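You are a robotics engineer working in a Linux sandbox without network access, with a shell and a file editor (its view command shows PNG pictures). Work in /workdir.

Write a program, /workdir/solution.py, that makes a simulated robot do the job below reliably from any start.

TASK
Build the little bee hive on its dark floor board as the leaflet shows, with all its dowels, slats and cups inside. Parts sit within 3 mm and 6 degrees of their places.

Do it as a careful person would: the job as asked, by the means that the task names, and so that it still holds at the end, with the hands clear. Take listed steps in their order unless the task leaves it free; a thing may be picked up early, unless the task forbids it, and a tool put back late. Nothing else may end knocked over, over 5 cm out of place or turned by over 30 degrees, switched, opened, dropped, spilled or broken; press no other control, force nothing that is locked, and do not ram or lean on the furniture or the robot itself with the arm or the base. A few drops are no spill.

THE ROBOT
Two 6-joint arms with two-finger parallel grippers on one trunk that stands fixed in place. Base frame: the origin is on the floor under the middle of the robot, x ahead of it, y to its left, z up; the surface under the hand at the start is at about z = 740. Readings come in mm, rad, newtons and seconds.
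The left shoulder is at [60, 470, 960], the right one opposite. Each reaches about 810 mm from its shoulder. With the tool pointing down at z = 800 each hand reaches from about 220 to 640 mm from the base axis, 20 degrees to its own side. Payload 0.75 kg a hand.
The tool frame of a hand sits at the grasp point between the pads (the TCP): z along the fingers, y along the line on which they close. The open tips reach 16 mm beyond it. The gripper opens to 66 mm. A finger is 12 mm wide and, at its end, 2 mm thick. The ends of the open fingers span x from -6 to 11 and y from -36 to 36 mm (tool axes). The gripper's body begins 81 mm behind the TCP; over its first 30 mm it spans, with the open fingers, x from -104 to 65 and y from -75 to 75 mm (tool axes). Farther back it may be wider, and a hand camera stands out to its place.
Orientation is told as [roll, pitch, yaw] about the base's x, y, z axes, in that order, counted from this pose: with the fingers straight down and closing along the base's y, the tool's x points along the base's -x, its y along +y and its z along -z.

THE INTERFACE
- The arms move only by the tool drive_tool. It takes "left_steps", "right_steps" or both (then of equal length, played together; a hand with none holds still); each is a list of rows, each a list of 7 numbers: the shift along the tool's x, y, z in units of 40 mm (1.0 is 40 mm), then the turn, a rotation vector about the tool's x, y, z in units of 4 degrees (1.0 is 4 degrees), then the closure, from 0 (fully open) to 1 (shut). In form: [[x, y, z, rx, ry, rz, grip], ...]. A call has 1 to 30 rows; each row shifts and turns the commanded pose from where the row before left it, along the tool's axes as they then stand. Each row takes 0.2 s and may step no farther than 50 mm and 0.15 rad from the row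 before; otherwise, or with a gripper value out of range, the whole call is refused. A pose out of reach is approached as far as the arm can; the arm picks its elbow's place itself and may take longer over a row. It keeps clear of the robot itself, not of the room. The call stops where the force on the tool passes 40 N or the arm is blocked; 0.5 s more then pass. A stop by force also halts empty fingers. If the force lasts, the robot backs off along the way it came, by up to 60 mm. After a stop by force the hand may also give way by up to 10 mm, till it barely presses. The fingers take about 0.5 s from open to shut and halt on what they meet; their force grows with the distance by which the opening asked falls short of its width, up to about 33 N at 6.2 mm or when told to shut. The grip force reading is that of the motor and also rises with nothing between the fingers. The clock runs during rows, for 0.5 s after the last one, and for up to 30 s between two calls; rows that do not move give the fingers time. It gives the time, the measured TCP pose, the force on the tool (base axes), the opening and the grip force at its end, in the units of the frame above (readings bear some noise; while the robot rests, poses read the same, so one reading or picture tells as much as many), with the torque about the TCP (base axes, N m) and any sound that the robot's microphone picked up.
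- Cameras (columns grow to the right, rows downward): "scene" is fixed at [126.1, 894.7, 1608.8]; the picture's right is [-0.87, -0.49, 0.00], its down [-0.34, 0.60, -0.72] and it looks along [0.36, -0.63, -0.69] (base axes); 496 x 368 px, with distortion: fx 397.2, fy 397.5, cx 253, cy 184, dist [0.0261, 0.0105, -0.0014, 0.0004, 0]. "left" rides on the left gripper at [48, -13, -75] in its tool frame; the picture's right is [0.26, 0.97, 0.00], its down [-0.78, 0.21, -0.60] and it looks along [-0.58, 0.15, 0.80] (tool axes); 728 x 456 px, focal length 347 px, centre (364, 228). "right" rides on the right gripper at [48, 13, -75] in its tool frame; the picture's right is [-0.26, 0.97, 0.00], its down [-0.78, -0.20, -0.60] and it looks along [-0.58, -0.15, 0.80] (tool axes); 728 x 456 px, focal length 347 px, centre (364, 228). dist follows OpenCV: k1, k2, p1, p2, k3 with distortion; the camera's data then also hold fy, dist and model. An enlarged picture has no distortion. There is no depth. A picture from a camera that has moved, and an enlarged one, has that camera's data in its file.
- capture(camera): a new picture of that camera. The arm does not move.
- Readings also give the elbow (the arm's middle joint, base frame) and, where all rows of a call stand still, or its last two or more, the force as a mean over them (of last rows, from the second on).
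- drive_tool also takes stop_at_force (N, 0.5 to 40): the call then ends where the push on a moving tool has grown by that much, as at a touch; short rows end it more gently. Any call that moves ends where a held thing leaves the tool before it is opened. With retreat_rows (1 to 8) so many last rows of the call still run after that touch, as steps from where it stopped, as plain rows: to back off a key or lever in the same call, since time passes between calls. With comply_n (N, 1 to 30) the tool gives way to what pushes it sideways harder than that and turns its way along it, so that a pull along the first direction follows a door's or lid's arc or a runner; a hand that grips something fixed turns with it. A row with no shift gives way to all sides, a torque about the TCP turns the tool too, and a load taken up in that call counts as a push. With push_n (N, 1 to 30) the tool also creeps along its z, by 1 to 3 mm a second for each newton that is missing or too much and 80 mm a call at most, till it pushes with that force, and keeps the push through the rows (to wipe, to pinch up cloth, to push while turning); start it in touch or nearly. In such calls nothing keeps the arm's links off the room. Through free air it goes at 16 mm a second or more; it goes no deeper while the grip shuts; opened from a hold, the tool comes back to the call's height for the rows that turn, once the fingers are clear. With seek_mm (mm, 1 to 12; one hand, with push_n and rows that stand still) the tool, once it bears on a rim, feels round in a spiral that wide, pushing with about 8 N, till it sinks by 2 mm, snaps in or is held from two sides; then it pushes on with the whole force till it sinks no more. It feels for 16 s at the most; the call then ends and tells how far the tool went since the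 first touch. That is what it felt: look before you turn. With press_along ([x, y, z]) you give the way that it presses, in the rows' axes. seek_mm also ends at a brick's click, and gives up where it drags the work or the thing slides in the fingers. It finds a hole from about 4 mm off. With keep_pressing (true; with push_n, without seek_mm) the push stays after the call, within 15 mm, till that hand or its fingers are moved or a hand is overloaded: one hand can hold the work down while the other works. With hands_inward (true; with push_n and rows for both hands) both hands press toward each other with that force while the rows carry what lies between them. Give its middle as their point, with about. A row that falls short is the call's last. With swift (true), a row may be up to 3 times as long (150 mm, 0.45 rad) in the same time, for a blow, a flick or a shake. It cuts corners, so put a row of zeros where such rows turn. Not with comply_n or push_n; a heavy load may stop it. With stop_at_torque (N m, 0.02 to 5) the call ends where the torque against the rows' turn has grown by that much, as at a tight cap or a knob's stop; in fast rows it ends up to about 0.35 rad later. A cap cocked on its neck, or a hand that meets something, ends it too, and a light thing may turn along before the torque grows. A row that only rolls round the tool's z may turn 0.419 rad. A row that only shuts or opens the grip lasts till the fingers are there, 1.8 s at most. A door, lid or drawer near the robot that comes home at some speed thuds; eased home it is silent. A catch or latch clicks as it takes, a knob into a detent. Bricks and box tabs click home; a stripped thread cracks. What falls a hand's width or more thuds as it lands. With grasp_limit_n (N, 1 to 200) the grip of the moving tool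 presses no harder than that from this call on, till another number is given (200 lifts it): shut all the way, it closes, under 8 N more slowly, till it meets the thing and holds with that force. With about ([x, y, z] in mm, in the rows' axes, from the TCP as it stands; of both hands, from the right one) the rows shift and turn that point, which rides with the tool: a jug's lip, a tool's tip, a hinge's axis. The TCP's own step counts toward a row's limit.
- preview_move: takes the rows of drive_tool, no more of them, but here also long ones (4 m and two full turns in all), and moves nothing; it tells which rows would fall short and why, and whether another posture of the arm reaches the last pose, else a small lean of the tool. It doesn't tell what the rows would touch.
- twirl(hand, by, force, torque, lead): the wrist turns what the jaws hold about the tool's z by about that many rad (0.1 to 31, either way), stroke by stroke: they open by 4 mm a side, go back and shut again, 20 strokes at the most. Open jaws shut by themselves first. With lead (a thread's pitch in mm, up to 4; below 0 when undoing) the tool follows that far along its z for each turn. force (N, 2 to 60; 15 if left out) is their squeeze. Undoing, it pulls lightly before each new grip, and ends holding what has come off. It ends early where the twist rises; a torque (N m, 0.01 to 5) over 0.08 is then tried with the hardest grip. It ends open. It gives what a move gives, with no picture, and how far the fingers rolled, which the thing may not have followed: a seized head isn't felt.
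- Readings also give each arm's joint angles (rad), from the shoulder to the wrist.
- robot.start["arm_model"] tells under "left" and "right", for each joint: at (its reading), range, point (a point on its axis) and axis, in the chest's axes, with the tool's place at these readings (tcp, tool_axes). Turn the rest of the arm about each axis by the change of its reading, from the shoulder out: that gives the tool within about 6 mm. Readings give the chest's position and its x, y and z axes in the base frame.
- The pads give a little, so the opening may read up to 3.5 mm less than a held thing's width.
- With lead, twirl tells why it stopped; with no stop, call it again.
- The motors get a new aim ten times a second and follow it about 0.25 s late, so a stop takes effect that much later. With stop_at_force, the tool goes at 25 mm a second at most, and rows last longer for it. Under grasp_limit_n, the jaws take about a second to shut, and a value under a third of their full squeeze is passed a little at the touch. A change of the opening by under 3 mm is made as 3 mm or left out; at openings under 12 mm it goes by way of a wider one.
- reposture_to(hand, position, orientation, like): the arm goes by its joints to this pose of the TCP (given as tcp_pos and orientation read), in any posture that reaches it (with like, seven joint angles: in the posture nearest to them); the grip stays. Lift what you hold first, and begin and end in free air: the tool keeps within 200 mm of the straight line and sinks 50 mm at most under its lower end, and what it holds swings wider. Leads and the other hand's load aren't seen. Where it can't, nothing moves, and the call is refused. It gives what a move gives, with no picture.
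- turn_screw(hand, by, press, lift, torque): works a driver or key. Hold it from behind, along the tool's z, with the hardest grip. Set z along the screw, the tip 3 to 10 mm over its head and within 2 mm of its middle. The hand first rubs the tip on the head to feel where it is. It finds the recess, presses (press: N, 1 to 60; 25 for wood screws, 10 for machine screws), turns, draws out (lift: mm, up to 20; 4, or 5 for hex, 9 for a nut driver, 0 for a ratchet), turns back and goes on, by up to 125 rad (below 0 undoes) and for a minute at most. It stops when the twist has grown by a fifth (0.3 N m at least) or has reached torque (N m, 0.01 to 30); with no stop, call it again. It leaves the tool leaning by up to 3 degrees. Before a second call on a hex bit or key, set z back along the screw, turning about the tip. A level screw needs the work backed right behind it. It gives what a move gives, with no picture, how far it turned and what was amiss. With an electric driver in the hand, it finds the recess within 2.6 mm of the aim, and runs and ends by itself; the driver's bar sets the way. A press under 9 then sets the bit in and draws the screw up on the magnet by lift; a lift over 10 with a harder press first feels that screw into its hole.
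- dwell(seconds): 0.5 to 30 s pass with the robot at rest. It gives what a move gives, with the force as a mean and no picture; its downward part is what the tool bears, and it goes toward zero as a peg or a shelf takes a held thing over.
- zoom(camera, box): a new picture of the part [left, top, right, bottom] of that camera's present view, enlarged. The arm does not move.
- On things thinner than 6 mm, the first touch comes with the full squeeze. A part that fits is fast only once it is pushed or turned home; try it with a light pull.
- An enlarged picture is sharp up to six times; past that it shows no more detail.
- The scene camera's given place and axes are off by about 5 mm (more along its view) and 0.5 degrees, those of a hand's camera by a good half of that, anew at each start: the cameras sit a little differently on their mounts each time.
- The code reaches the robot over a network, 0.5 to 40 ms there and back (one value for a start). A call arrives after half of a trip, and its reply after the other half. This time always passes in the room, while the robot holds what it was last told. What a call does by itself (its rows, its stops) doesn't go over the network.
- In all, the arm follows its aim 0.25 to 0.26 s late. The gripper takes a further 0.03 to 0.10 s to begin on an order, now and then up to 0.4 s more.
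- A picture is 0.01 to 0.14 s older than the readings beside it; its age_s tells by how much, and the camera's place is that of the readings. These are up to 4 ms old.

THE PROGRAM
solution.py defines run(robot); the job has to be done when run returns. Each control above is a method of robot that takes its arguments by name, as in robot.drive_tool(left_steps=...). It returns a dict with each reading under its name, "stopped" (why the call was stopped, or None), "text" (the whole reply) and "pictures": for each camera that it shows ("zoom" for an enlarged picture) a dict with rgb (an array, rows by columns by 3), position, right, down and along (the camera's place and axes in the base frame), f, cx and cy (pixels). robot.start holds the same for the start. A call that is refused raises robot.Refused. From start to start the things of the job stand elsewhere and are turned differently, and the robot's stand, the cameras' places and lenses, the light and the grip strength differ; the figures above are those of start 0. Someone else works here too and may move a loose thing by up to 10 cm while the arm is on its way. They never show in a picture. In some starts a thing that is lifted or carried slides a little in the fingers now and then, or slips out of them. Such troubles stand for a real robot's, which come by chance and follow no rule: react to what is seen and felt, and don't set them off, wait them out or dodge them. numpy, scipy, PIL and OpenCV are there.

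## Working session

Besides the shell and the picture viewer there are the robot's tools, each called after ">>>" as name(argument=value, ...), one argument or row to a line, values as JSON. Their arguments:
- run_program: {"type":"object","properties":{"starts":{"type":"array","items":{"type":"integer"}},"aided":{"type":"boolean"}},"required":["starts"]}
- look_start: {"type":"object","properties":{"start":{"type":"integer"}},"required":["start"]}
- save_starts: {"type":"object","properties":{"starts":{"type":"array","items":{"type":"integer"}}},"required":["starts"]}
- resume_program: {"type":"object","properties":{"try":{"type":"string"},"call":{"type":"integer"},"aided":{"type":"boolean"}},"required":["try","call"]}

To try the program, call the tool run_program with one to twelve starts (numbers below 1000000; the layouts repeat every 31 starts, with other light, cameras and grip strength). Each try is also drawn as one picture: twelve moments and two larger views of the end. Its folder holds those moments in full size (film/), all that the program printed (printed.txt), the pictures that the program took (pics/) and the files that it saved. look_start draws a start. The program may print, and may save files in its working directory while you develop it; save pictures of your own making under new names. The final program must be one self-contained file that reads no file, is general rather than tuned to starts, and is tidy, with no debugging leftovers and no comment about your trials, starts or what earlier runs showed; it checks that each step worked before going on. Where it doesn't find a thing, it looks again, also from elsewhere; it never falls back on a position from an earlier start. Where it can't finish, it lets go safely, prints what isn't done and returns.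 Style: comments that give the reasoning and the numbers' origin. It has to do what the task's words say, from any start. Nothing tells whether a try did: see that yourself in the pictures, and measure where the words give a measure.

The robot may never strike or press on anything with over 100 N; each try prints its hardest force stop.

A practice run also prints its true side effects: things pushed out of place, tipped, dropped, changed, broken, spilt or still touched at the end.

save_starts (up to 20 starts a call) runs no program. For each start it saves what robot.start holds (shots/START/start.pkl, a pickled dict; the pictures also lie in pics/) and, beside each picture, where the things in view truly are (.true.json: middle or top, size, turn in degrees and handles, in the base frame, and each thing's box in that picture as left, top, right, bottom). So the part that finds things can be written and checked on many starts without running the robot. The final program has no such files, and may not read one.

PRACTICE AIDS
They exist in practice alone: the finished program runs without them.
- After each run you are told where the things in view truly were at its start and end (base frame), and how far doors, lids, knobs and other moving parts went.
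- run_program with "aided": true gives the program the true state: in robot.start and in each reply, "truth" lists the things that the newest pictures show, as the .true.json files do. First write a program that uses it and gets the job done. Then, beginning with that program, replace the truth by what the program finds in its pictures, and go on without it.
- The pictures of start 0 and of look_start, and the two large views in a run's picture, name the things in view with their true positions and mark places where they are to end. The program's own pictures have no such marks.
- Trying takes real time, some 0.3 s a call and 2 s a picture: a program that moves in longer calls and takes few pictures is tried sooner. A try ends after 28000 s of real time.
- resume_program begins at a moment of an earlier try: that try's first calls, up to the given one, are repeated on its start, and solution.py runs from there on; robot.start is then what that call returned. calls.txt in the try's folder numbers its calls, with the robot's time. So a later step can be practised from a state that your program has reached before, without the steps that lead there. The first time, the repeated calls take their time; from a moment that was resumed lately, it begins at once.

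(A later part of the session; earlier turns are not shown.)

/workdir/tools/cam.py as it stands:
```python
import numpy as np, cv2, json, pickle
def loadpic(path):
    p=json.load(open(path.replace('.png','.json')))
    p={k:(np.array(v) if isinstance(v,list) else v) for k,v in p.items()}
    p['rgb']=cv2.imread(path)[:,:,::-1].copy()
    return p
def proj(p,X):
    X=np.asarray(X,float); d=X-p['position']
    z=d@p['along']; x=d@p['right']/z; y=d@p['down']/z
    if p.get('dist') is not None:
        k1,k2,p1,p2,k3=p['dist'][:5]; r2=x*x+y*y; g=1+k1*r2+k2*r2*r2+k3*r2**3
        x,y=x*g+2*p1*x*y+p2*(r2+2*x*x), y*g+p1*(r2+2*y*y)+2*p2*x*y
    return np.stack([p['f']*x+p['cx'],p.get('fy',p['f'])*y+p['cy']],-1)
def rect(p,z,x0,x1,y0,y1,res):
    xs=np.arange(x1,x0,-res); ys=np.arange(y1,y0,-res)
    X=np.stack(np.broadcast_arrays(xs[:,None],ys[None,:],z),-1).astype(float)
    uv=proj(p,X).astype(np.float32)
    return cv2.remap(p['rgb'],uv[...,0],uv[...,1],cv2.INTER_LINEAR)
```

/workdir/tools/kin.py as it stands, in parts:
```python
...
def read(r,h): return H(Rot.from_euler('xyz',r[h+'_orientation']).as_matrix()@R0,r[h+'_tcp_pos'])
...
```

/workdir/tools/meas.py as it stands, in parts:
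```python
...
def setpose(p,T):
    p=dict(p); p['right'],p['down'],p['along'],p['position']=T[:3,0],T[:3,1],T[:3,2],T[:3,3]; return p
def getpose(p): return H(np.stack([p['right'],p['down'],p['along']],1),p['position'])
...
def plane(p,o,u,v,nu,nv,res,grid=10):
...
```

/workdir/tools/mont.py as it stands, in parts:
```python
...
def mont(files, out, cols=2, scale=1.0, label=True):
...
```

>>> run_program(
  starts=[0,1,3,5],
)

```text
start 0: the program ran to its end; ended at 269 s after 312 calls; force stops 0; side effects: none; picture: runs/007_start0/film.png
truly, at the start (base frame, mm): nest box middle [560.0, 358.0, 770.0], turned -83.0 degrees; brood box middle [562.0, 583.0, 765.0], turned 46.0 degrees; honey box middle [553.0, -85.0, 762.0], turned -94.0 degrees; hive lid middle [664.0, -291.0, 759.0], turned 109.0 degrees; hive dowel middle [295.0, 409.0, 755.0], turned 66.0 degrees; hive dowel middle [354.0, 120.0, 755.0], turned -124.0 degrees; hive dowel middle [282.0, 331.0, 755.0], turned 144.0 degrees; hive dowel middle [328.0, 192.0, 755.0], turned 146.0 degrees; hive dowel middle [673.0, 140.0, 755.0], turned 144.0 degrees; hive dowel middle [423.0, 298.0, 755.0], turned -6.0 degrees; entrance plate middle [350.0, 462.0, 765.0], turned 173.0 degrees; bamboo slat middle [368.0, -52.0, 756.0], turned -93.0 degrees; bamboo slat middle [366.0, -93.0, 756.0], turned -93.0 degrees; bamboo slat middle [364.0, -134.0, 756.0], turned -93.0 degrees; feeder cup middle [438.0, -220.0, 753.0], turned -124.0 degrees; feeder cup middle [343.0, -224.0, 753.0], turned 143.0 degrees
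truly, at the end (base frame, mm): nest box middle [560.0, 358.0, 770.0], turned -83.0 degrees; brood box middle [562.0, 583.0, 765.0], turned 46.0 degrees; honey box middle [553.0, -85.0, 762.0], turned -94.0 degrees; hive lid middle [664.0, -291.0, 759.0], turned 109.0 degrees; hive dowel middle [295.0, 409.0, 755.0], turned 66.0 degrees; hive dowel middle [354.0, 120.0, 755.0], turned -124.0 degrees; hive dowel middle [282.0, 331.0, 755.0], turned 144.0 degrees; hive dowel middle [328.0, 192.0, 755.0], turned 146.0 degrees; hive dowel middle [673.0, 140.0, 755.0], turned 144.0 degrees; entrance plate middle [350.0, 462.0, 765.0], turned 173.0 degrees; bamboo slat middle [368.0, -52.0, 756.0], turned -93.0 degrees; bamboo slat middle [366.0, -93.0, 756.0], turned -93.0 degrees; bamboo slat middle [364.0, -134.0, 756.0], turned -93.0 degrees; feeder cup middle [438.0, -220.0, 753.0], turned -124.0 degrees; feeder cup middle [343.0, -224.0, 753.0], turned 143.0 degrees; vent bung middle [414.0, 529.0, 754.0], turned 51.0 degrees
399.0177836418152

start 1: the program ran to its end; ended at 234 s after 276 calls; force stops 0; side effects: none; picture: runs/007_start1/film.png
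truly, at the start (base frame, mm): nest box middle [526.0, 340.0, 770.0], turned -5.0 degrees; brood box middle [468.0, 590.0, 765.0], turned 87.0 degrees; honey box middle [600.0, -99.0, 762.0], turned -87.0 degrees; hive lid middle [648.0, -305.0, 759.0], turned -77.0 degrees; hive dowel middle [361.0, 204.0, 755.0], turned -99.0 degrees; hive dowel middle [532.0, 473.0, 755.0], turned -110.0 degrees; hive dowel middle [294.0, 185.0, 755.0], turned -33.0 degrees; hive dowel middle [345.0, 501.0, 755.0], turned -19.0 degrees; hive dowel middle [345.0, 441.0, 755.0], turned 40.0 degrees; hive dowel middle [290.0, 97.0, 755.0], turned 30.0 degrees; entrance plate middle [281.0, 359.0, 765.0], turned 62.0 degrees; bamboo slat middle [386.0, -58.0, 756.0], turned -97.0 degrees; bamboo slat middle [381.0, -99.0, 756.0], turned -97.0 degrees; bamboo slat middle [376.0, -140.0, 756.0], turned -97.0 degrees; feeder cup middle [439.0, -286.0, 753.0], turned 139.0 degrees; feeder cup middle [272.0, -158.0, 753.0], turned -18.0 degrees
truly, at the end (base frame, mm): nest box middle [526.0, 340.0, 770.0], turned -5.0 degrees; brood box middle [468.0, 590.0, 765.0], turned 87.0 degrees; honey box middle [600.0, -99.0, 762.0], turned -87.0 degrees; hive lid middle [648.0, -305.0, 759.0], turned -77.0 degrees; hive dowel middle [532.0, 473.0, 755.0], turned -110.0 degrees; hive dowel middle [345.0, 501.0, 755.0], turned -19.0 degrees; hive dowel middle [345.0, 441.0, 755.0], turned 40.0 degrees; bamboo slat middle [386.0, -58.0, 756.0], turned -97.0 degrees; bamboo slat middle [381.0, -99.0, 756.0], turned -97.0 degrees; bamboo slat middle [376.0, -140.0, 756.0], turned -97.0 degrees; feeder cup middle [439.0, -286.0, 753.0], turned 139.0 degrees; feeder cup middle [272.0, -158.0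, 753.0], turned -18.0 degrees; dowel block middle [365.0, 325.0, 749.0], turned -90.0 degrees
340.4014039039612

start 3: the program ran to its end; ended at 242 s after 276 calls; force stops 0; side effects: none; picture: runs/007_start3/film.png
truly, at the start (base frame, mm): nest box middle [611.0, 231.0, 770.0], turned -5.0 degrees; brood box middle [569.0, 453.0, 765.0], turned 158.0 degrees; honey box middle [582.0, -189.0, 762.0], turned -94.0 degrees; hive lid middle [626.0, -421.0, 759.0], turned -67.0 degrees; hive dowel middle [327.0, 342.0, 755.0], turned -167.0 degrees; hive dowel middle [357.0, 340.0, 755.0], turned 132.0 degrees; hive dowel middle [413.0, 98.0, 755.0], turned 21.0 degrees; hive dowel middle [425.0, 424.0, 755.0], turned 41.0 degrees; hive dowel middle [336.0, 261.0, 755.0], turned 129.0 degrees; hive dowel middle [311.0, -75.0, 755.0], turned 179.0 degrees; entrance plate middle [410.0, 353.0, 765.0], turned 0.0 degrees; bamboo slat middle [408.0, -149.0, 756.0], turned -105.0 degrees; bamboo slat middle [397.0, -188.0, 756.0], turned -105.0 degrees; bamboo slat middle [386.0, -228.0, 756.0], turned -105.0 degrees; feeder cup middle [461.0, -415.0, 753.0], turned 97.0 degrees; feeder cup middle [465.0, -319.0, 753.0], turned 55.0 degrees
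truly, at the end (base frame, mm): nest box middle [611.0, 231.0, 770.0], turned -5.0 degrees; brood box middle [569.0, 453.0, 765.0], turned 158.0 degrees; honey box middle [582.0, -189.0, 762.0], turned -94.0 degrees; hive lid middle [626.0, -421.0, 759.0], turned -67.0 degrees; hive dowel middle [413.0, 98.0, 755.0], turned 21.0 degrees; hive dowel middle [311.0, -75.0, 755.0], turned 179.0 degrees; bamboo slat middle [408.0, -149.0, 756.0], turned -105.0 degrees; bamboo slat middle [397.0, -188.0, 756.0], turned -105.0 degrees; bamboo slat middle [386.0, -228.0, 756.0], turned -105.0 degrees; feeder cup middle [461.0, -415.0, 753.0], turned 97.0 degrees; feeder cup middle [465.0, -319.0, 753.0], turned 55.0 degrees; vent bung middle [348.0, 436.0, 754.0], turned 59.0 degrees
352.7665317058563

start 5: the program ran to its end; ended at 240 s after 276 calls; force stops 0; side effects: none; picture: runs/007_start5/film.png
truly, at the start (base frame, mm): nest box middle [544.0, 314.0, 770.0], turned -84.0 degrees; brood box middle [482.0, 540.0, 765.0], turned 97.0 degrees; honey box middle [582.0, -154.0, 762.0], turned -63.0 degrees; hive lid middle [575.0, -394.0, 759.0], turned 41.0 degrees; hive dowel middle [296.0, 250.0, 755.0], turned -111.0 degrees; hive dowel middle [357.0, 153.0, 755.0], turned -26.0 degrees; hive dowel middle [322.0, 92.0, 755.0], turned -106.0 degrees; hive dowel middle [466.0, 200.0, 755.0], turned -75.0 degrees; hive dowel middle [288.0, 188.0, 755.0], turned -121.0 degrees; hive dowel middle [302.0, 136.0, 755.0], turned -135.0 degrees; entrance plate middle [324.0, 415.0, 765.0], turned -90.0 degrees; bamboo slat middle [357.0, -94.0, 756.0], turned -65.0 degrees; bamboo slat middle [374.0, -131.0, 756.0], turned -65.0 degrees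; bamboo slat middle [392.0, -169.0, 756.0], turned -65.0 degrees; feeder cup middle [423.0, -294.0, 753.0], turned -117.0 degrees; feeder cup middle [348.0, -259.0, 753.0], turned -90.0 degrees
truly, at the end (base frame, mm): nest box middle [544.0, 314.0, 770.0], turned -84.0 degrees; brood box middle [482.0, 540.0, 765.0], turned 97.0 degrees; honey box middle [582.0, -154.0, 762.0], turned -63.0 degrees; hive lid middle [575.0, -394.0, 759.0], turned 41.0 degrees; hive dowel middle [322.0, 92.0, 755.0], turned -106.0 degrees; hive dowel middle [466.0, 200.0, 755.0], turned -75.0 degrees; entrance plate middle [324.0, 415.0, 765.0], turned -90.0 degrees; bamboo slat middle [357.0, -94.0, 756.0], turned -65.0 degrees; bamboo slat middle [374.0, -131.0, 756.0], turned -65.0 degrees; bamboo slat middle [392.0, -169.0, 756.0], turned -65.0 degrees; feeder cup middle [423.0, -294.0, 753.0], turned -117.0 degrees; feeder cup middle [348.0, -259.0, 753.0], turned -90.0 degrees; vent bung middle [370.0, 394.0, 754.0], turned 178.0 degrees; dowel block middle [365.0, 275.0, 749.0], turned -90.0 degrees
361.25426030158997
```

```bash
cd /workdir; python3 - <<'EOF'
import sys; sys.path.insert(0,'tools')
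from meas import *
log,extra,sz=pickle.load(open('runs/007_start0/log.pkl','rb'))
ims=[]
for k,e in enumerate(extra[:4]):
    T=read(e[0],'left'); print(e[0]['left_finger_gap'])
    u=T[:3,1] if k<2 else T[:3,0]
    if k!=3: ims.append(plane(e[1],T[:3,3],T[:3,2],u,[-190,40],[-115,115],.4,20))
    if k in(0,1,3): ims.append(plane(e[2],T[:3,3],T[:3,2],u,[-85,30],[-57,58],.2,10))
mont(ims,'view/a.png',3)
print([(e[0]['left_finger_gap'],e[0]['left_finger_force']) for e in extra[4:]])
mont([extra[i][1]['rgb'][:,:,::-1] for i in (5,7,8,10)],'view/b.png',2)
EOF
```

```text
66.0
0.0
66.0
0.0
[(52.9, 0.1), (40.0, 0.1), (25.9, 0.1), (19.9, 0.1), (13.0, 0.2), (6.0, 0.0), (0.0, 26.3), (66.0, 0.1)]
```

View /workdir/view/a.png

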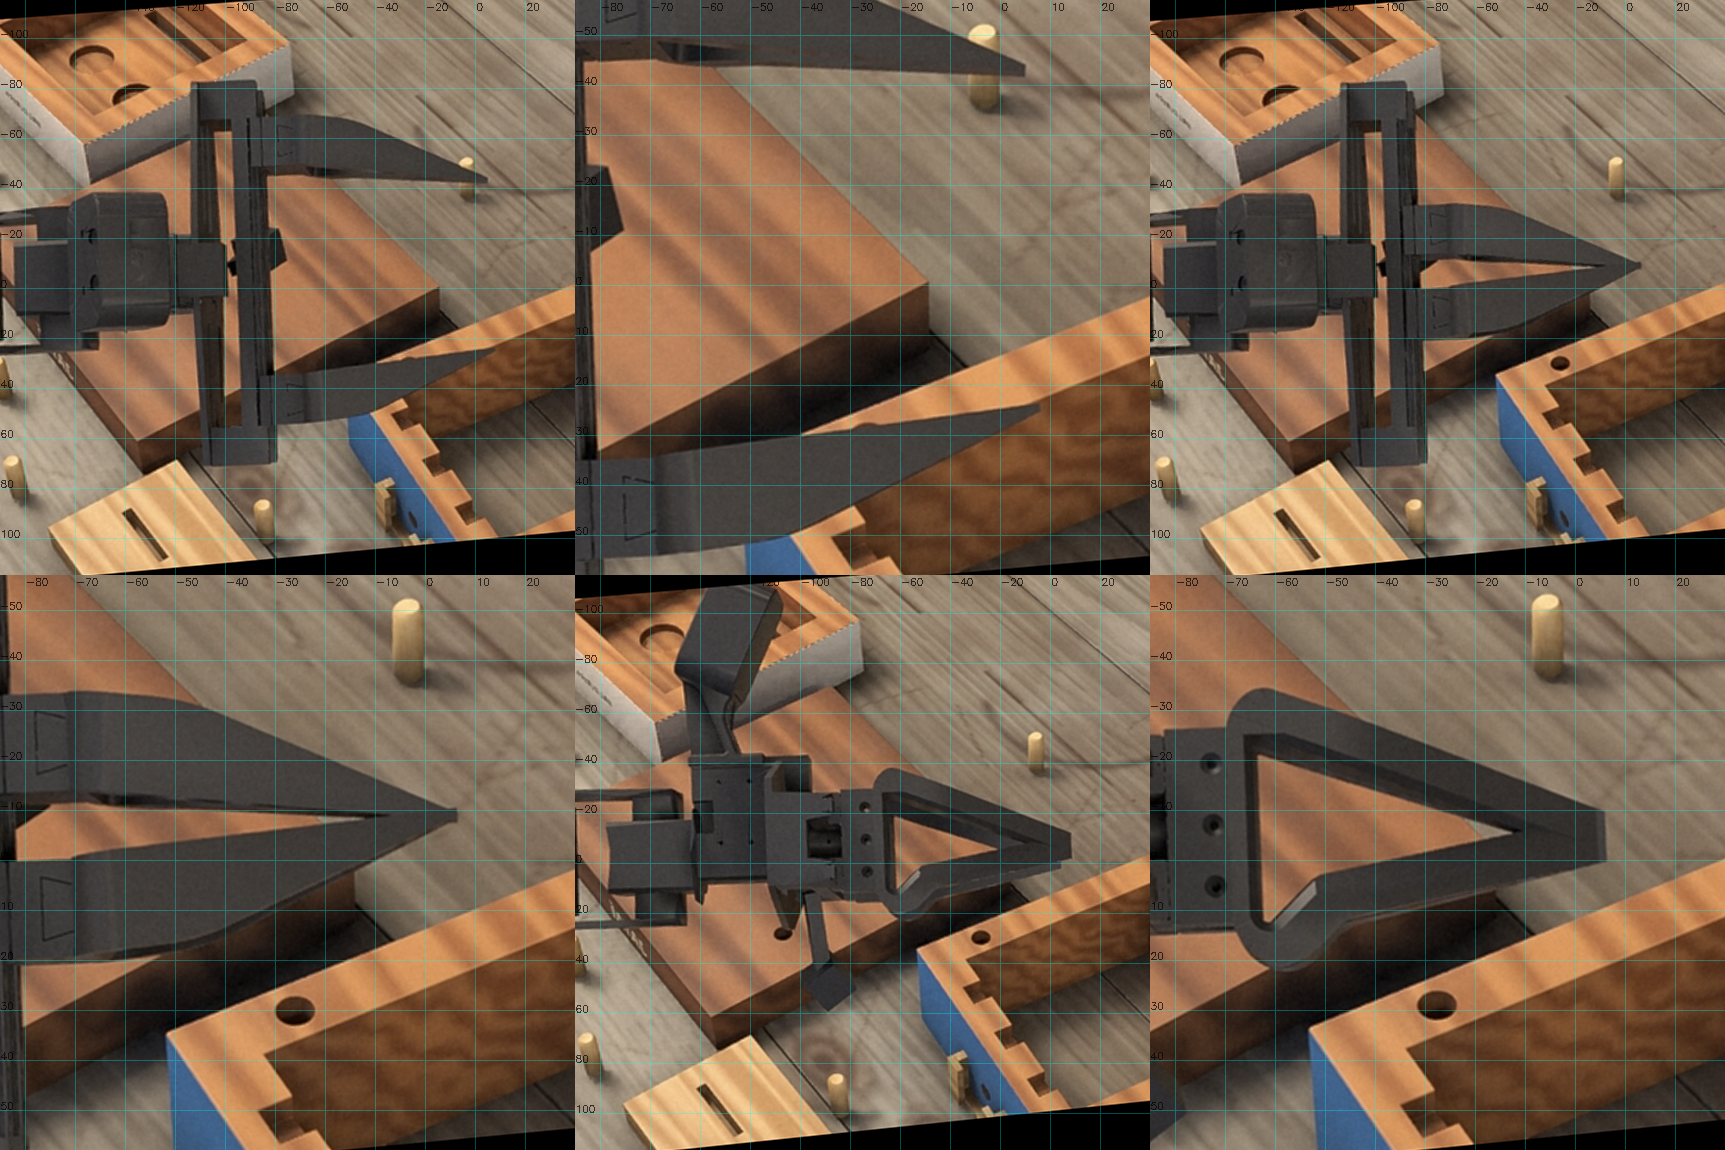

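View /workdir/view/b.png

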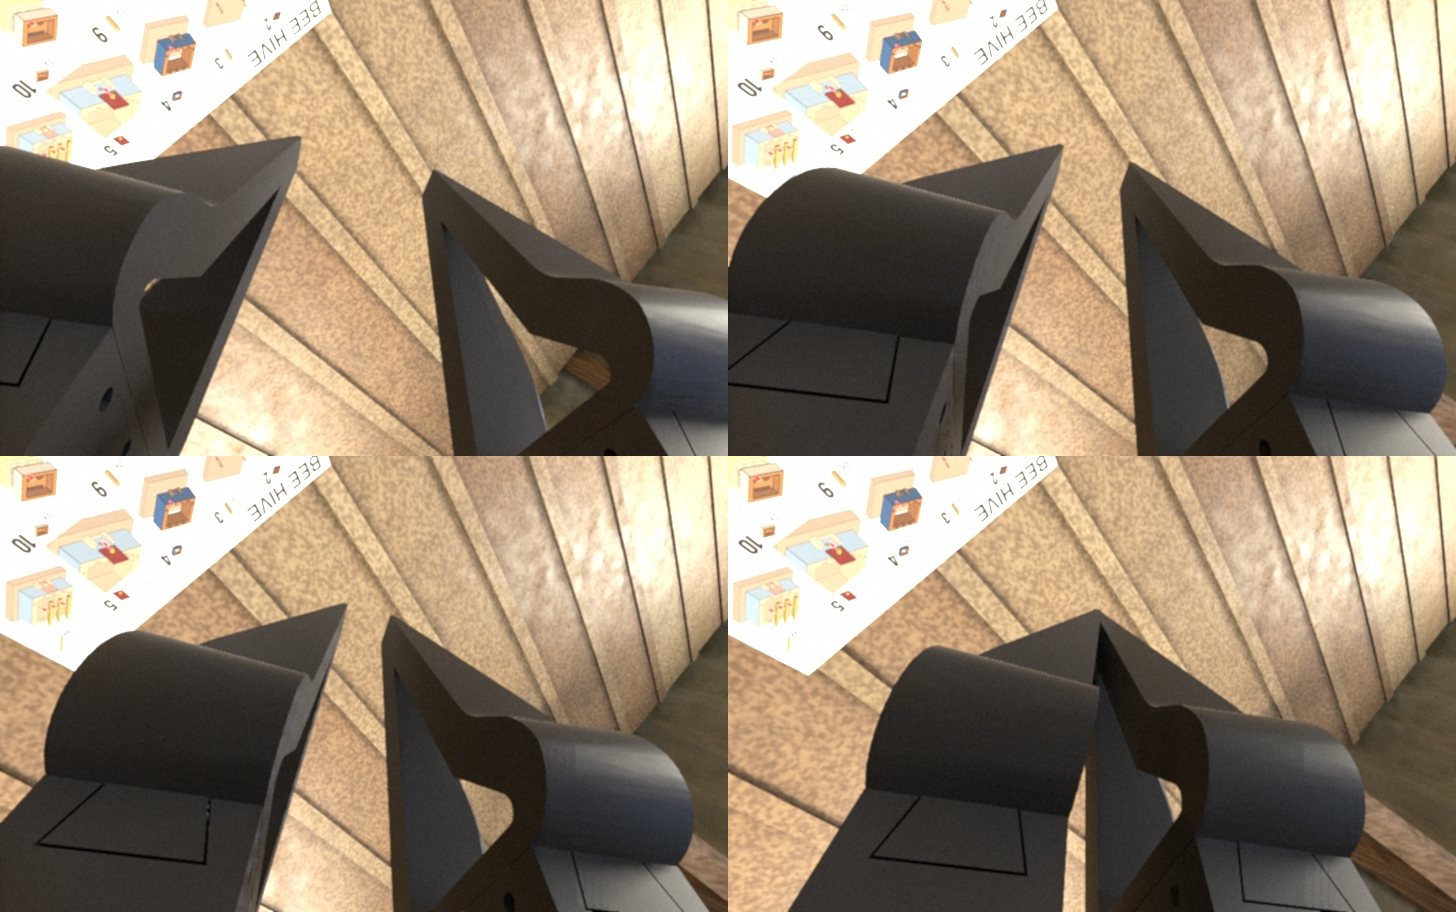

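```bash
mkdir -p /workdir/src; cd /workdir; cat > src/a_base.py <<'EOF'
"""Builds the little bee hive in the order of its leaflet.

Units are mm, rad and N.  A pose is a 4 x 4 matrix in the base frame.
"""
import itertools

import cv2
import numpy as np
from scipy.spatial.transform import Rotation

cv2.setNumThreads(1)
inv, norm, rad = np.linalg.inv, np.linalg.norm, np.radians

TABLE = 740.0                       # height of the table, from the task
UP = np.array([0.0, 0.0, 1.0])
HANDS = ("left", "right")
SIDE = {"left": -1, "right": 1}     # the left arm is the mirror image of the right one


# ---------------------------------------------------------------------------------------------
# Poses
# ---------------------------------------------------------------------------------------------

def rot(axis, angle):
    """Rotation about the x, y or z axis (0, 1, 2); the angle may be an array."""
    angle = np.asarray(angle, float)
    i, j = (axis + 1) % 3, (axis + 2) % 3
    R = np.zeros(angle.shape + (3, 3))
    R[..., axis, axis] = 1
    R[..., i, i] = R[..., j, j] = np.cos(angle)
    R[..., j, i] = np.sin(angle)
    R[..., i, j] = -R[..., j, i]
    return R


def pose(R=np.eye(3), p=(0, 0, 0)):
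    R, p = np.asarray(R, float), np.asarray(p, float)
    T = np.zeros(np.broadcast_shapes(R.shape[:-2], p.shape[:-1]) + (4, 4))
    T[..., :3, :3], T[..., :3, 3], T[..., 3, 3] = R, p, 1
    return T


def shift(x=0.0, y=0.0, z=0.0):
    return pose(p=(x, y, z))


def upright(x, y, z, yaw=0.0):
    return pose(rot(2, yaw), (x, y, z))


def yaw_of(T):
    return np.arctan2(T[1, 0] - T[0, 1], T[0, 0] + T[1, 1])


def lean_of(T):
    return np.arccos(np.clip(T[2, 2], -1, 1))


def apply(T, points):
    return np.asarray(points, float) @ np.swapaxes(T[..., :3, :3], -1, -2) + (
        T[:3, 3] if T.ndim == 2 else T[..., None, :3, 3])


def twist(x, pivot=(0, 0, 0)):
    """The motion that turns by the rotation vector x[3:] about the pivot and shifts it by x[:3]."""
    x = np.asarray(x, float)
    R = Rotation.from_rotvec(x[..., 3:]).as_matrix()
    return pose(R, x[..., :3] + pivot - R @ np.asarray(pivot, float))


def between(A, B):
    """The shift and the rotation vector, in base axes, that take pose A to pose B."""
    return np.r_[B[:3, 3] - A[:3, 3], Rotation.from_matrix(B[:3, :3] @ A[:3, :3].T).as_rotvec()]


def blend(A, B, s):
    return twist(between(A, B) * s, A[:3, 3]) @ A


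def wrap(angle):
    return (angle + np.pi) % (2 * np.pi) - np.pi


def spread(shift_mm, turn_deg):
    """Six standard deviations; each argument is one number or one for each of x, y, z."""
    return np.r_[np.broadcast_to(shift_mm, 3), rad(np.broadcast_to(turn_deg, 3))].astype(float)

EOF
cat > src/b_shapes.py <<'EOF'

# ---------------------------------------------------------------------------------------------
# The parts.  Each part's frame is as it sits in the finished hive: the origin is under its
# middle, x points to the back, z up.  Sizes were measured in enlarged pictures.
# ---------------------------------------------------------------------------------------------

class Shape:
    """A part's sharp edges (as points 1 mm apart) and its bulk (blocks and upright cylinders)."""

    def __init__(self):
        self.points, self.tangents = np.zeros((0, 3)), np.zeros((0, 3))
        self.marks = np.zeros(0, bool)      # edges that tell the part's front from its other sides
        self.blocks, self.barrels, self.outlined = np.zeros((0, 2, 3)), [], []

    def add(self, points, tangents, mark):
        self.points = np.vstack([self.points, points])
        self.tangents = np.vstack([self.tangents, np.broadcast_to(tangents, points.shape)])
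        self.marks = np.r_[self.marks, np.full(len(points), mark)]

    def line(self, a, b, mark=False):
        a, b = np.array(a, float), np.array(b, float)
        length = norm(b - a)
        along = np.arange(1.0, length - 0.9)            # corners are rounded: leave them out
        self.add(a + along[:, None] * (b - a) / length, (b - a) / length, mark)

    def outline(self, corners, z, mark=False):
        for a, b in zip(corners, corners[1:] + corners[:1]):
            self.line((*a, z), (*b, z), mark)

    def rect(self, x0, x1, y0, y1, z, mark=False):
        self.outline([(x0, y0), (x1, y0), (x1, y1), (x0, y1)], z, mark)

    def circle(self, centre, r, mark=False, axis=2):
        a = np.arange(0, 2 * np.pi, min(1 / r, 0.13))
        ring = np.roll(np.c_[np.cos(a), np.sin(a), 0 * a], axis - 2, axis=1)
        self.add(centre + r * ring, np.cross(np.eye(3)[axis], ring), mark)

    def bulk(self, x0, x1, y0, y1, z0, z1):
        self.blocks = np.concatenate([self.blocks, [np.sort([(x0, y0, z0), (x1, y1, z1)], 0)]])

    def wires(self, x0, x1, y0, y1, z0, z1, mark=False):
        self.rect(x0, x1, y0, y1, z0, mark)
        self.rect(x0, x1, y0, y1, z1, mark)
        for x, y in itertools.product((x0, x1), (y0, y1)):
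            self.line((x, y, z0), (x, y, z1), mark)

    def block(self, *sides, mark=False):
        self.bulk(*sides)
        self.wires(*sides, mark=mark)
        return self

    def barrel(self, r, z0, z1, rims=(), outlined=True):
        self.barrels.append((r, z0, z1))
        if outlined:
            self.outlined.append((r, z0, z1))
        for z, radius in rims:
            self.circle((0, 0, z), radius)
        return self

    def edges(self, eye):
        """Points and tangents of all edges, with the outlines of round things as seen from eye."""
        points, tangents, marks = [self.points], [self.tangents], [self.marks]
        for r, z0, z1 in self.outlined:
            z = np.arange(z0 + 0.5, z1, 0.7)
            half = np.arccos(min(r / max(norm(eye[:2]), 1e-6), 1))
            for a in np.arctan2(eye[1], eye[0]) + np.array([-half, half]):
                points.append(np.c_[r * np.cos(a) + 0 * z, r * np.sin(a) + 0 * z, z])
                tangents.append(np.tile(UP, (len(z), 1)))
                marks.append(np.zeros(len(z), bool))
        return np.vstack(points), np.vstack(tangents), np.concatenate(marks)

    def hides(self, points, eye, slack=0.35):
        """Which points have this shape between them and the eye (all in the shape's frame)."""
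        ray = eye - points
        ray[np.abs(ray) < 1e-9] = 1e-9
        hidden = np.zeros(len(points), bool)
        if len(self.blocks):
            sides = self.blocks + np.array([slack, -slack])[:, None]
            t = (sides[:, :, None] - points) / ray
            enter, leave = t.min(1).max(-1), t.max(1).min(-1)
            hidden |= (np.maximum(enter, 0) < np.minimum(leave, 1)).any(0)
        for r, z0, z1 in self.barrels:
            t = np.clip((np.array([[z0 + slack], [z1 - slack]]) - points[:, 2]) / ray[:, 2], 0, 1)
            nearest = -(points[:, :2] * ray[:, :2]).sum(1) / (ray[:, :2] ** 2).sum(1)
            nearest = np.clip(nearest, t.min(0), t.max(0))
            hidden |= (t[0] != t[1]) & (norm(points[:, :2] + nearest[:, None] * ray[:, :2], axis=1) < r - slack)
        return hidden

    def distance(self, points):
        """How far points lie outside the bulk (below 0: inside)."""
        d = np.full(points.shape[:-1], np.inf)
        for low, high in self.blocks:
            e = np.maximum(low - points, points - high)
            d = np.minimum(d, norm(np.maximum(e, 0), axis=-1) + np.minimum(e.max(-1), 0))
        for r, z0, z1 in self.barrels:
            a, b = norm(points[..., :2], axis=-1) - r, np.maximum(z0 - points[..., 2], points[..., 2] - z1)
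            d = np.minimum(d, np.hypot(np.maximum(a, 0), np.maximum(b, 0)) + np.minimum(np.maximum(a, b), 0))
        return d


HOLE_R = 5.4
FLOOR_H, NEST_H, BROOD_H, HONEY_H = 22.0, 60.0, 50.0, 45.0
FLOOR_HOLES = [(-45, 70), (-45, -70)]
NEST_HOLES = [(-45, 70), (-45, -70)]
BROOD_HOLES = [(-45, 70), (-45, -70)]
NOTCHES = (-36, 0, 36)
CUP_SEATS = [(-10, 28), (-10, -28)]
HONEY_FLOOR = 12.0


def box_shape(height, holes, notched=False):
    """A frame, 160 mm square, of 20 mm walls."""
    s = Shape()
    s.wires(-80, 80, -80, 80, 0, height)
    for k in (-1, 1):
        s.bulk(60 * k, 80 * k, -80, 80, 0, height)
        s.bulk(-80, 80, 60 * k, 80 * k, 0, height)
    wall = [(60, -60)]
    for y in NOTCHES if notched else ():
        wall += [(60, y - 6.5), (70.5, y - 6.5), (70.5, y + 6.5), (60, y + 6.5)]
    wall.append((60, 60))
    s.outline(wall + [(-x, -y) for x, y in wall], height)
    for x, y in holes:
        s.circle((x, y, height), HOLE_R, mark=True)
    return s


def make_shapes():
    floor = Shape().block(-105, 105, -100, 100, 0, FLOOR_H)
    for x, y in FLOOR_HOLES:
        floor.circle((x, y, FLOOR_H), HOLE_R, mark=True)
    nest = box_shape(NEST_H, NEST_HOLES, notched=True)
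    nest.rect(-60, 60, -60, 60, 0)
    brood = box_shape(BROOD_H, BROOD_HOLES)
    brood.rect(-60, 60, -60, 60, 0)
    honey = box_shape(HONEY_H, [])
    honey.bulk(-60, 60, -60, 60, 0, HONEY_FLOOR)
    lid = Shape().block(-80, 80, -80, 80, 0, 15)
    return dict(floor=floor, nest=nest, brood=brood, honey=honey, lid=lid)


SHAPES = make_shapes()


class Part:
    def __init__(self, kind, T):
        self.kind, self.shape, self.T = kind, SHAPES[kind], T

    @property
    def at(self):
        return self.T[:3, 3]

EOF
cat > src/c_vision.py <<'EOF'

# ---------------------------------------------------------------------------------------------
# Seeing: the edges of the parts' shapes are fitted to the edges in pictures
# ---------------------------------------------------------------------------------------------

class View:
    """A picture without distortion and the pose of its camera (axes: right, down, along)."""

    def __init__(self, picture, T=None):
        self.rgb, self.f = picture["rgb"], picture["f"]
        self.centre = np.array([picture["cx"], picture["cy"]]) - 0.5
        self.size = np.array(self.rgb.shape[1::-1])
        axes = np.stack([picture[k] for k in ("right", "down", "along")], 1)
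        self.told = pose(Rotation.from_matrix(axes).as_matrix(), picture["position"])
        self.T = self.told if T is None else T
        self.smooth = cv2.GaussianBlur(self.rgb.astype(np.float32), (0, 0), 0.8)
        self.robot = np.zeros(self.rgb.shape[:2], np.uint8)     # where the robot is in the way

    @property
    def eye(self):
        return self.T[:3, 3]

    def project(self, points):
        local = (points - self.eye) @ self.T[:3, :3]
        depth = np.maximum(local[..., 2], 1e-3)
        return local[..., :2] * (self.f / depth)[..., None] + self.centre, depth

    def onto(self, uv, z):
        """Where the rays through pixels meet the level z."""
        xy = (np.asarray(uv, float) - self.centre) / self.f
        ray = np.concatenate([xy, np.ones(xy.shape[:-1] + (1,))], -1) @ self.T[:3, :3].T
        return self.eye + ray * ((z - self.eye[2]) / np.minimum(ray[..., 2], -1e-3))[..., None]

    def free(self, uv, border=3):
        """Which pixels lie in the picture and not behind the robot."""
        inside = ((uv > border) & (uv < self.size - 1 - border)).all(-1)
        ij = np.clip(uv, 0, self.size - 1).astype(int)
        return inside & (self.robot[ij[..., 1], ij[..., 0]] == 0)

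    def colours(self, uv, image=None):
        image = self.smooth if image is None else image
        flat = uv.reshape(-1, uv.shape[-2], 2).astype(np.float32)
        found = cv2.remap(image, flat, None, cv2.INTER_LINEAR, borderMode=cv2.BORDER_REPLICATE)
        return found.reshape(uv.shape[:-1] + image.shape[2:])

    def paint_robot(self, points, margin):
        """Marks the convex hull of these points, grown by so many pixels, as robot."""
        uv, depth = self.project(points)
        uv = uv[depth > 5]
        if len(uv) > 2:
            hull = cv2.convexHull(np.clip(uv, -2e4, 2e4).astype(np.int32))
            cv2.fillConvexPoly(self.robot, hull, 1)
            cv2.polylines(self.robot, [hull], True, 1, max(1, int(2 * margin)))


def contrast(a, b):
    """How much two colours differ.  A change of hue counts more than one of brightness alone,
    which wood grain and shadows make too."""
    mean = (a + b) / 2 + 20
    step = b - a
    size2 = (mean * mean).sum(-1)
    bright2 = (step * mean).sum(-1) ** 2 / size2
    return np.sqrt((bright2 + 6 * np.maximum((step * step).sum(-1) - bright2, 0)) / size2)


class Edges:
    """The points of a part's edges that a view should show, some pixels apart."""

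    def __init__(self, view, part, others, step=6.0):
        self.view, self.part = view, part
        back = inv(part.T)
        local, tangent, marks = part.shape.edges(apply(back, view.eye))
        points, tangent = apply(part.T, local), tangent @ part.T[:3, :3].T
        uv, depth = view.project(points)
        way = view.project(points + 0.1 * tangent)[0] - uv
        length = norm(way, axis=1) + 1e-9
        # Small telling edges (holes) are sampled three times as closely as long straight ones.
        run = np.cumsum(np.minimum(10 * length * np.where(marks, 3, 1) / step, 1))
        keep = (np.diff(np.floor(run), prepend=0) > 0) & view.free(uv) & (depth > 20)
        keep = np.flatnonzero(keep & (length > 0.015 * view.f / depth))     # not seen end on
        for other in {part, *others}:
            if len(keep):
                back = inv(other.T)
                keep = keep[~other.shape.hides(apply(back, points[keep]), apply(back, view.eye))]
        self.local, self.uv, self.depth, self.marks = local[keep], uv[keep], depth[keep], marks[keep]
        self.way = way[keep] / length[keep, None]
        self.normal = self.way[:, ::-1] * [1, -1]

    def search(self, reach):
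        """Finds the three clearest steps of colour within reach pixels across each point."""
        offsets = np.arange(-reach - 4, reach + 5, dtype=float)
        across = self.uv[:, None] + offsets[:, None] * self.normal[:, None]
        profile = sum(self.view.colours(across + k * self.way[:, None]) for k in (-1.5, 0, 1.5)) / 3
        step = contrast(profile[:, :-2], profile[:, 2:])
        # A true edge is a sharp peak; grain and shadows are broad slopes.
        sharp = step[:, 3:-3] - 0.7 * np.minimum(step[:, :-6], step[:, 6:])
        left, mid, right = step[:, 2:-4], step[:, 3:-3], step[:, 4:-2]
        peak = (mid >= left) & (mid > right) & self.view.free(across[:, 4:-4], 1)
        fine = offsets[4:-4] + 0.5 * (right - left) / np.maximum(2 * mid - left - right, 1e-6)
        self.strength = sharp ** 2 / (sharp ** 2 + 0.05 ** 2) * (sharp > 0)
        clear = np.where(peak, self.strength + 0.3 * np.minimum(sharp, 1), 0)
        best = np.argsort(-clear, axis=1)[:, :4]
        self.clear = np.take_along_axis(clear, best, 1)
        self.found = np.where(self.clear > 0, np.take_along_axis(fine, best, 1), 0)

    def offset(self, T):
        """How far across its edge each point has moved if the part stands at T."""
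        return ((self.view.project(apply(T, self.local))[0] - self.uv) * self.normal).sum(-1)

    def slope(self, T):
        """The points, and the change of their offsets for a shift of 1 mm along x, y and z."""
        points = apply(T, self.local)
        uv, depth = self.view.project(points)
        along = -((uv - self.view.centre) * self.normal).sum(1)
        return points, np.c_[self.normal * self.view.f, along] / depth[:, None] @ self.view.T[:3, :3].T

    def noise(self):
        """Pixels: blur, and 0.15 mm for rounded edges and paint."""
        return np.hypot(0.6, 0.15 * self.view.f / self.depth)

    def hits(self):
        """For each point, from 0 to 1, how clearly an edge lies right there."""
        near = np.exp(-0.5 * (self.found / (1.6 * self.noise()[:, None])) ** 2)
        return (np.minimum(self.clear, 1) * near).max(1)


class Fit:
    """Moves groups of parts till their edges lie on those in the views.

    A group is (parts, pivot, six standard deviations in base axes); a part may be in several
    groups.  The parts in others only hide things.
    """

    def __init__(self, views, groups, others=(), guesses=0):
        self.views, self.groups = views, groups
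        self.parts = list(dict.fromkeys(p for g in groups for p in g[0]))
        self.others = list(dict.fromkeys([*self.parts, *others]))
        self.home = {p: p.T for p in self.parts}
        self.sigma = np.maximum(np.concatenate([g[2] for g in groups]), 1e-7)
        self.x = np.zeros(len(self.sigma))
        self.covariance = np.diag(self.sigma ** 2)
        self.edges = []
        if guesses:
            self.guess(guesses)
        for scale in (0.5 if guesses else 1.0, 0.2):
            self.refine(scale)
        self.look(3)

    def poses(self, x):
        found = dict(self.home)
        for k, (parts, pivot, _) in reversed(list(enumerate(self.groups))):
            move = twist(x[..., 6 * k:6 * k + 6], pivot)
            for p in parts:
                found[p] = move @ found[p]
        return found

    def look(self, reach=None, step=6.0):
        for part, T in self.poses(self.x).items():
            part.T = T
        self.edges = [Edges(v, p, self.others, step) for v in self.views for p in self.parts]
        self.edges = [e for e in self.edges if len(e.uv)]
        for e in self.edges if reach else ():
            e.search(reach)

    def jacobian(self, e, T):
        points, slope = e.slope(T)
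        J = np.zeros((len(points), len(self.x)))
        for k, (parts, pivot, _) in enumerate(self.groups):
            if e.part in parts:
                J[:, 6 * k:6 * k + 6] = np.c_[slope, np.cross(points - pivot, slope)]
        return J * self.sigma

    def doubt(self, e):
        """How many pixels the edges may be off, by the standard deviations."""
        return np.percentile(norm(self.jacobian(e, e.part.T), axis=1), 80)

    def refine(self, scale):
        self.look()
        widths = [np.clip(scale * self.doubt(e), 1.5, 12) for e in self.edges]
        for e, width in zip(self.edges, widths):
            e.search(int(2.5 * width + 1))
        for cooling in (1, 1, 0.7, 0.5, 0.35, 0.25, 0.15, 0.1, 0):
            H, g = np.eye(len(self.x)), -self.x / self.sigma
            poses = self.poses(self.x)
            for e, width in zip(self.edges, widths):
                noise = e.noise()
                miss = e.found - e.offset(poses[e.part])[:, None]
                belief = e.clear * np.exp(-0.5 * (miss / np.hypot(cooling * width, 1.3 * noise)[:, None]) ** 2)
                belief /= belief.sum(1, keepdims=True) + 0.25
                J = self.jacobian(e, poses[e.part])
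                # Neighbouring points err alike, so about four of them count as one.
                worth = 0.25 / noise ** 2
                H += J.T @ (J * (worth * belief.sum(1))[:, None])
                g += J.T @ (worth * (belief * miss).sum(1))
            self.x = self.x + np.linalg.solve(H, g) * self.sigma
        self.covariance = inv(H) * np.outer(self.sigma, self.sigma)

    def guess(self, count):
        """Starts from the best of many random poses, for when edges may be mistaken for others."""
        self.look(step=14)
        if not self.edges:
            return
        reach = int(np.clip(3 * max(map(self.doubt, self.edges)), 6, 90))
        J = np.vstack([self.jacobian(e, e.part.T) for e in self.edges]).astype(np.float32)
        for e in self.edges:
            e.search(reach)
        strength = np.vstack([e.strength for e in self.edges]).astype(np.float32)
        rng = np.random.default_rng(0)
        rows = np.arange(len(J))
        z = rng.normal(0, 1.2, (count, len(self.x)))
        for blur, jitter in ((reach / 12, 0.4), (reach / 20, 0.2), (reach / 40, 0.08), (0, 0)):
            blur = max(blur, 0.8)
            soft = cv2.GaussianBlur(cv2.dilate(strength, np.ones((1, 1 + 2 * int(blur / 2)))), (0, 1), blur)
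            soft -= soft.mean(1, keepdims=True)
            column = np.clip(z.astype(np.float32) @ J.T + reach + 0.5, 0, 2 * reach).astype(int)
            score = soft[rows, column].sum(1) - 0.004 * len(J) * (z ** 2).sum(1) / 3
            best = z[np.argsort(-score)[:count // 40]]
            z = np.repeat(best, 20, axis=0)
            z[len(z) // 20:] += rng.normal(0, 1, z[len(z) // 20:].shape) * jitter
            z[:len(best)] = best
        self.x = best[0] * self.sigma

    def quality(self, part=None, marks=False):
        """The share of expected edge points that were found, and how many were expected."""
        hits = [e.hits()[e.marks] if marks else e.hits() for e in self.edges if part in (None, e.part)]
        hits = np.concatenate(hits or [[]])
        return hits.sum() / max(len(hits), 1), len(hits)

EOF
cat > tools/build.py <<'EOF'
import glob,sys
src=''.join(open(f).read() for f in sorted(glob.glob('/workdir/src/[a-z]_*.py')))
open('/workdir/tools/hive.py','w').write(src)
EOF
cat > tools/dbg.py <<'EOF'
import numpy as np, cv2
def draw(fit,view,scale=1):
    im=view.rgb[:,:,::-1].copy()
    im[view.robot>0]=im[view.robot>0]*.7+np.array([60,0,0])
    if scale!=1: im=cv2.resize(im,None,fx=scale,fy=scale,interpolation=cv2.INTER_CUBIC)
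    for e in fit.edges:
        if e.view is view:
            for (u,v),h in zip(e.uv,e.hits()):
                cv2.circle(im,(int(((u+.5)*scale-.5)*16),int(((v+.5)*scale-.5)*16)),14,(0,255,0) if h>.4 else (255,0,255),-1,cv2.LINE_AA,4)
    return im
EOF
python3 tools/build.py; python3 - <<'EOF'
import sys,time; sys.path.insert(0,'tools')
from meas import *
import hive as hv, dbg
log,extra,sz=pickle.load(open('runs/007_start0/log.pkl','rb'))
v=hv.View(sz[0]); ims=[]
ims.append(plane(sz[0],[495,110,762],[0,1,0],[1,0,0],[-130,130],[-130,130],.4,10))
nest=hv.Part('nest',hv.upright(565,358.6,740,np.radians(7)))
v=hv.View(sz[1]); t=time.time()
f=hv.Fit([v],[([nest],nest.at,hv.spread(8,[.5,.5,2]))],guesses=2000); print(time.time()-t,f.quality(),nest.at,np.degrees(hv.yaw_of(nest.T)))
ims.append(dbg.draw(f,v,1.5))
mont(ims,'view/a.png',2)
EOF
```

```text
0.02565598487854004 (np.float64(0.6472385624719392), 424) [562.591 356.028 739.577] 7.381927539365674
```

View /workdir/view/a.png

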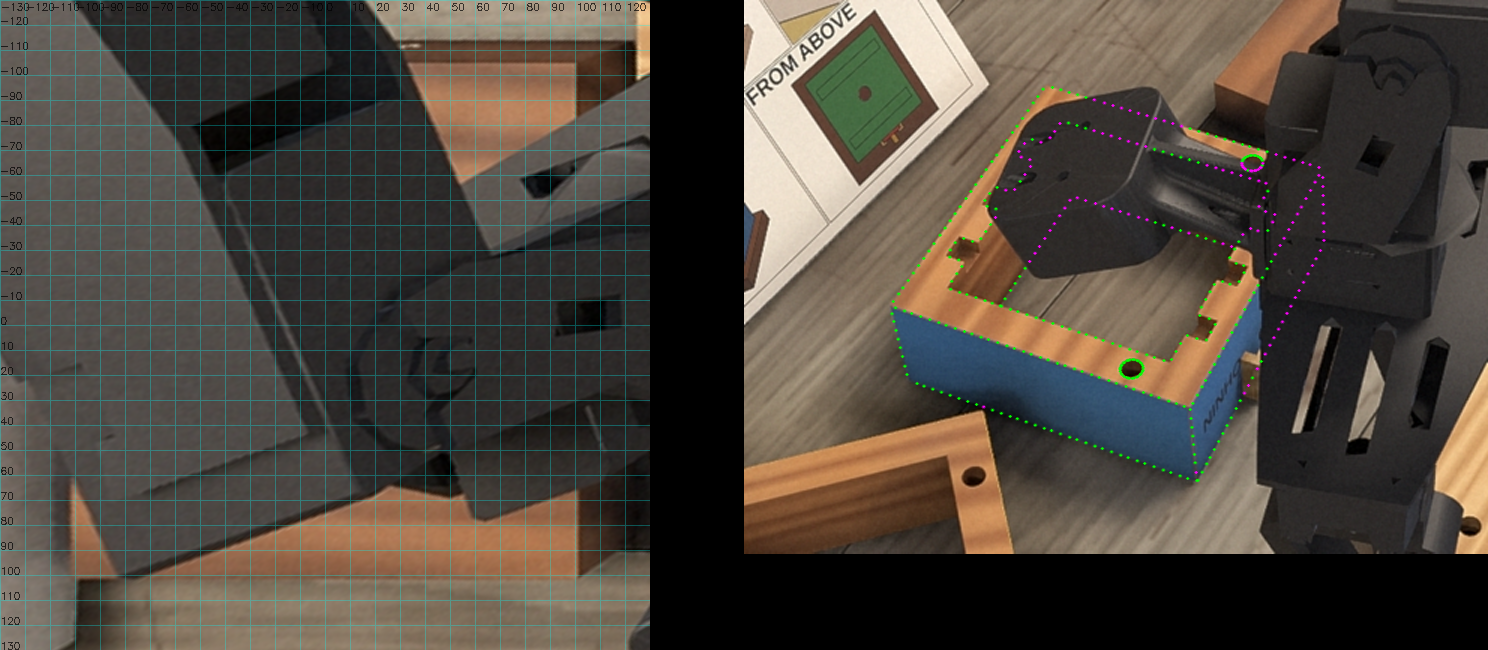

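```bash
cd /workdir; python3 - <<'EOF'
import sys,time; sys.path.insert(0,'tools')
from meas import *
import hive as hv, dbg
# nominal mounts, averaged
M={}
for h in SIDE:
    C=[]
    for s in (0,1,3,5):
        log,_,_=pickle.load(open(f'runs/007_start{s}/log.pkl','rb'))
        c=np.array([inv(read(r,h))@getpose(p) for hh,T,r,p in log if hh==h]); C+=list(c); print(h,s,c[:,:3,3].mean(0),c[:,:3,3].std(0))
    C=np.array(C); Rm=Rot.from_matrix(C[:,:3,:3]).mean(); M[h]=H(Rm.as_matrix(),C[:,:3,3].mean(0)); print(h,M[h][:3,3],Rm.as_euler('ZYX',degrees=True))
ims=[]
for h in SIDE:
    acc=0
    for s in range(20):
        p=pickle.load(open(f'shots/{s}/start.pkl','rb'))['pictures'][h]
        p=setpose(p,M[h]); im=plane(p,[0,0,16],[0,1,0],[-1,0,0],[-60,60],[-25,25],.16,10)
        if s in(0,1,2): ims.append(im)
mont([ims[i] for i in (0,3,1,4,2,5)],'view/a.png',2)
EOF
```

```text
left 0 [ 47.771 -12.471 -75.304] [0.27  0.279 0.205]
left 1 [ 48.337 -12.895 -75.17 ] [0.296 0.278 0.156]
left 3 [ 48.241 -12.526 -75.124] [0.239 0.233 0.172]
left 5 [ 48.353 -12.877 -75.079] [0.236 0.198 0.195]
left [ 48.175 -12.692 -75.169] [ 75.133  -0.019 -36.661]
right 0 [ 49.017  13.378 -74.72 ] [0.327 0.502 0.286]
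right 1 [ 48.146  12.04  -74.411] [0.378 0.232 0.204]
right 3 [ 48.693  12.484 -74.607] [0.225 0.408 0.187]
right 5 [ 48.247  12.189 -74.498] [0.358 0.264 0.231]
right [ 48.526  12.523 -74.559] [104.778  -0.019 -36.643]
```

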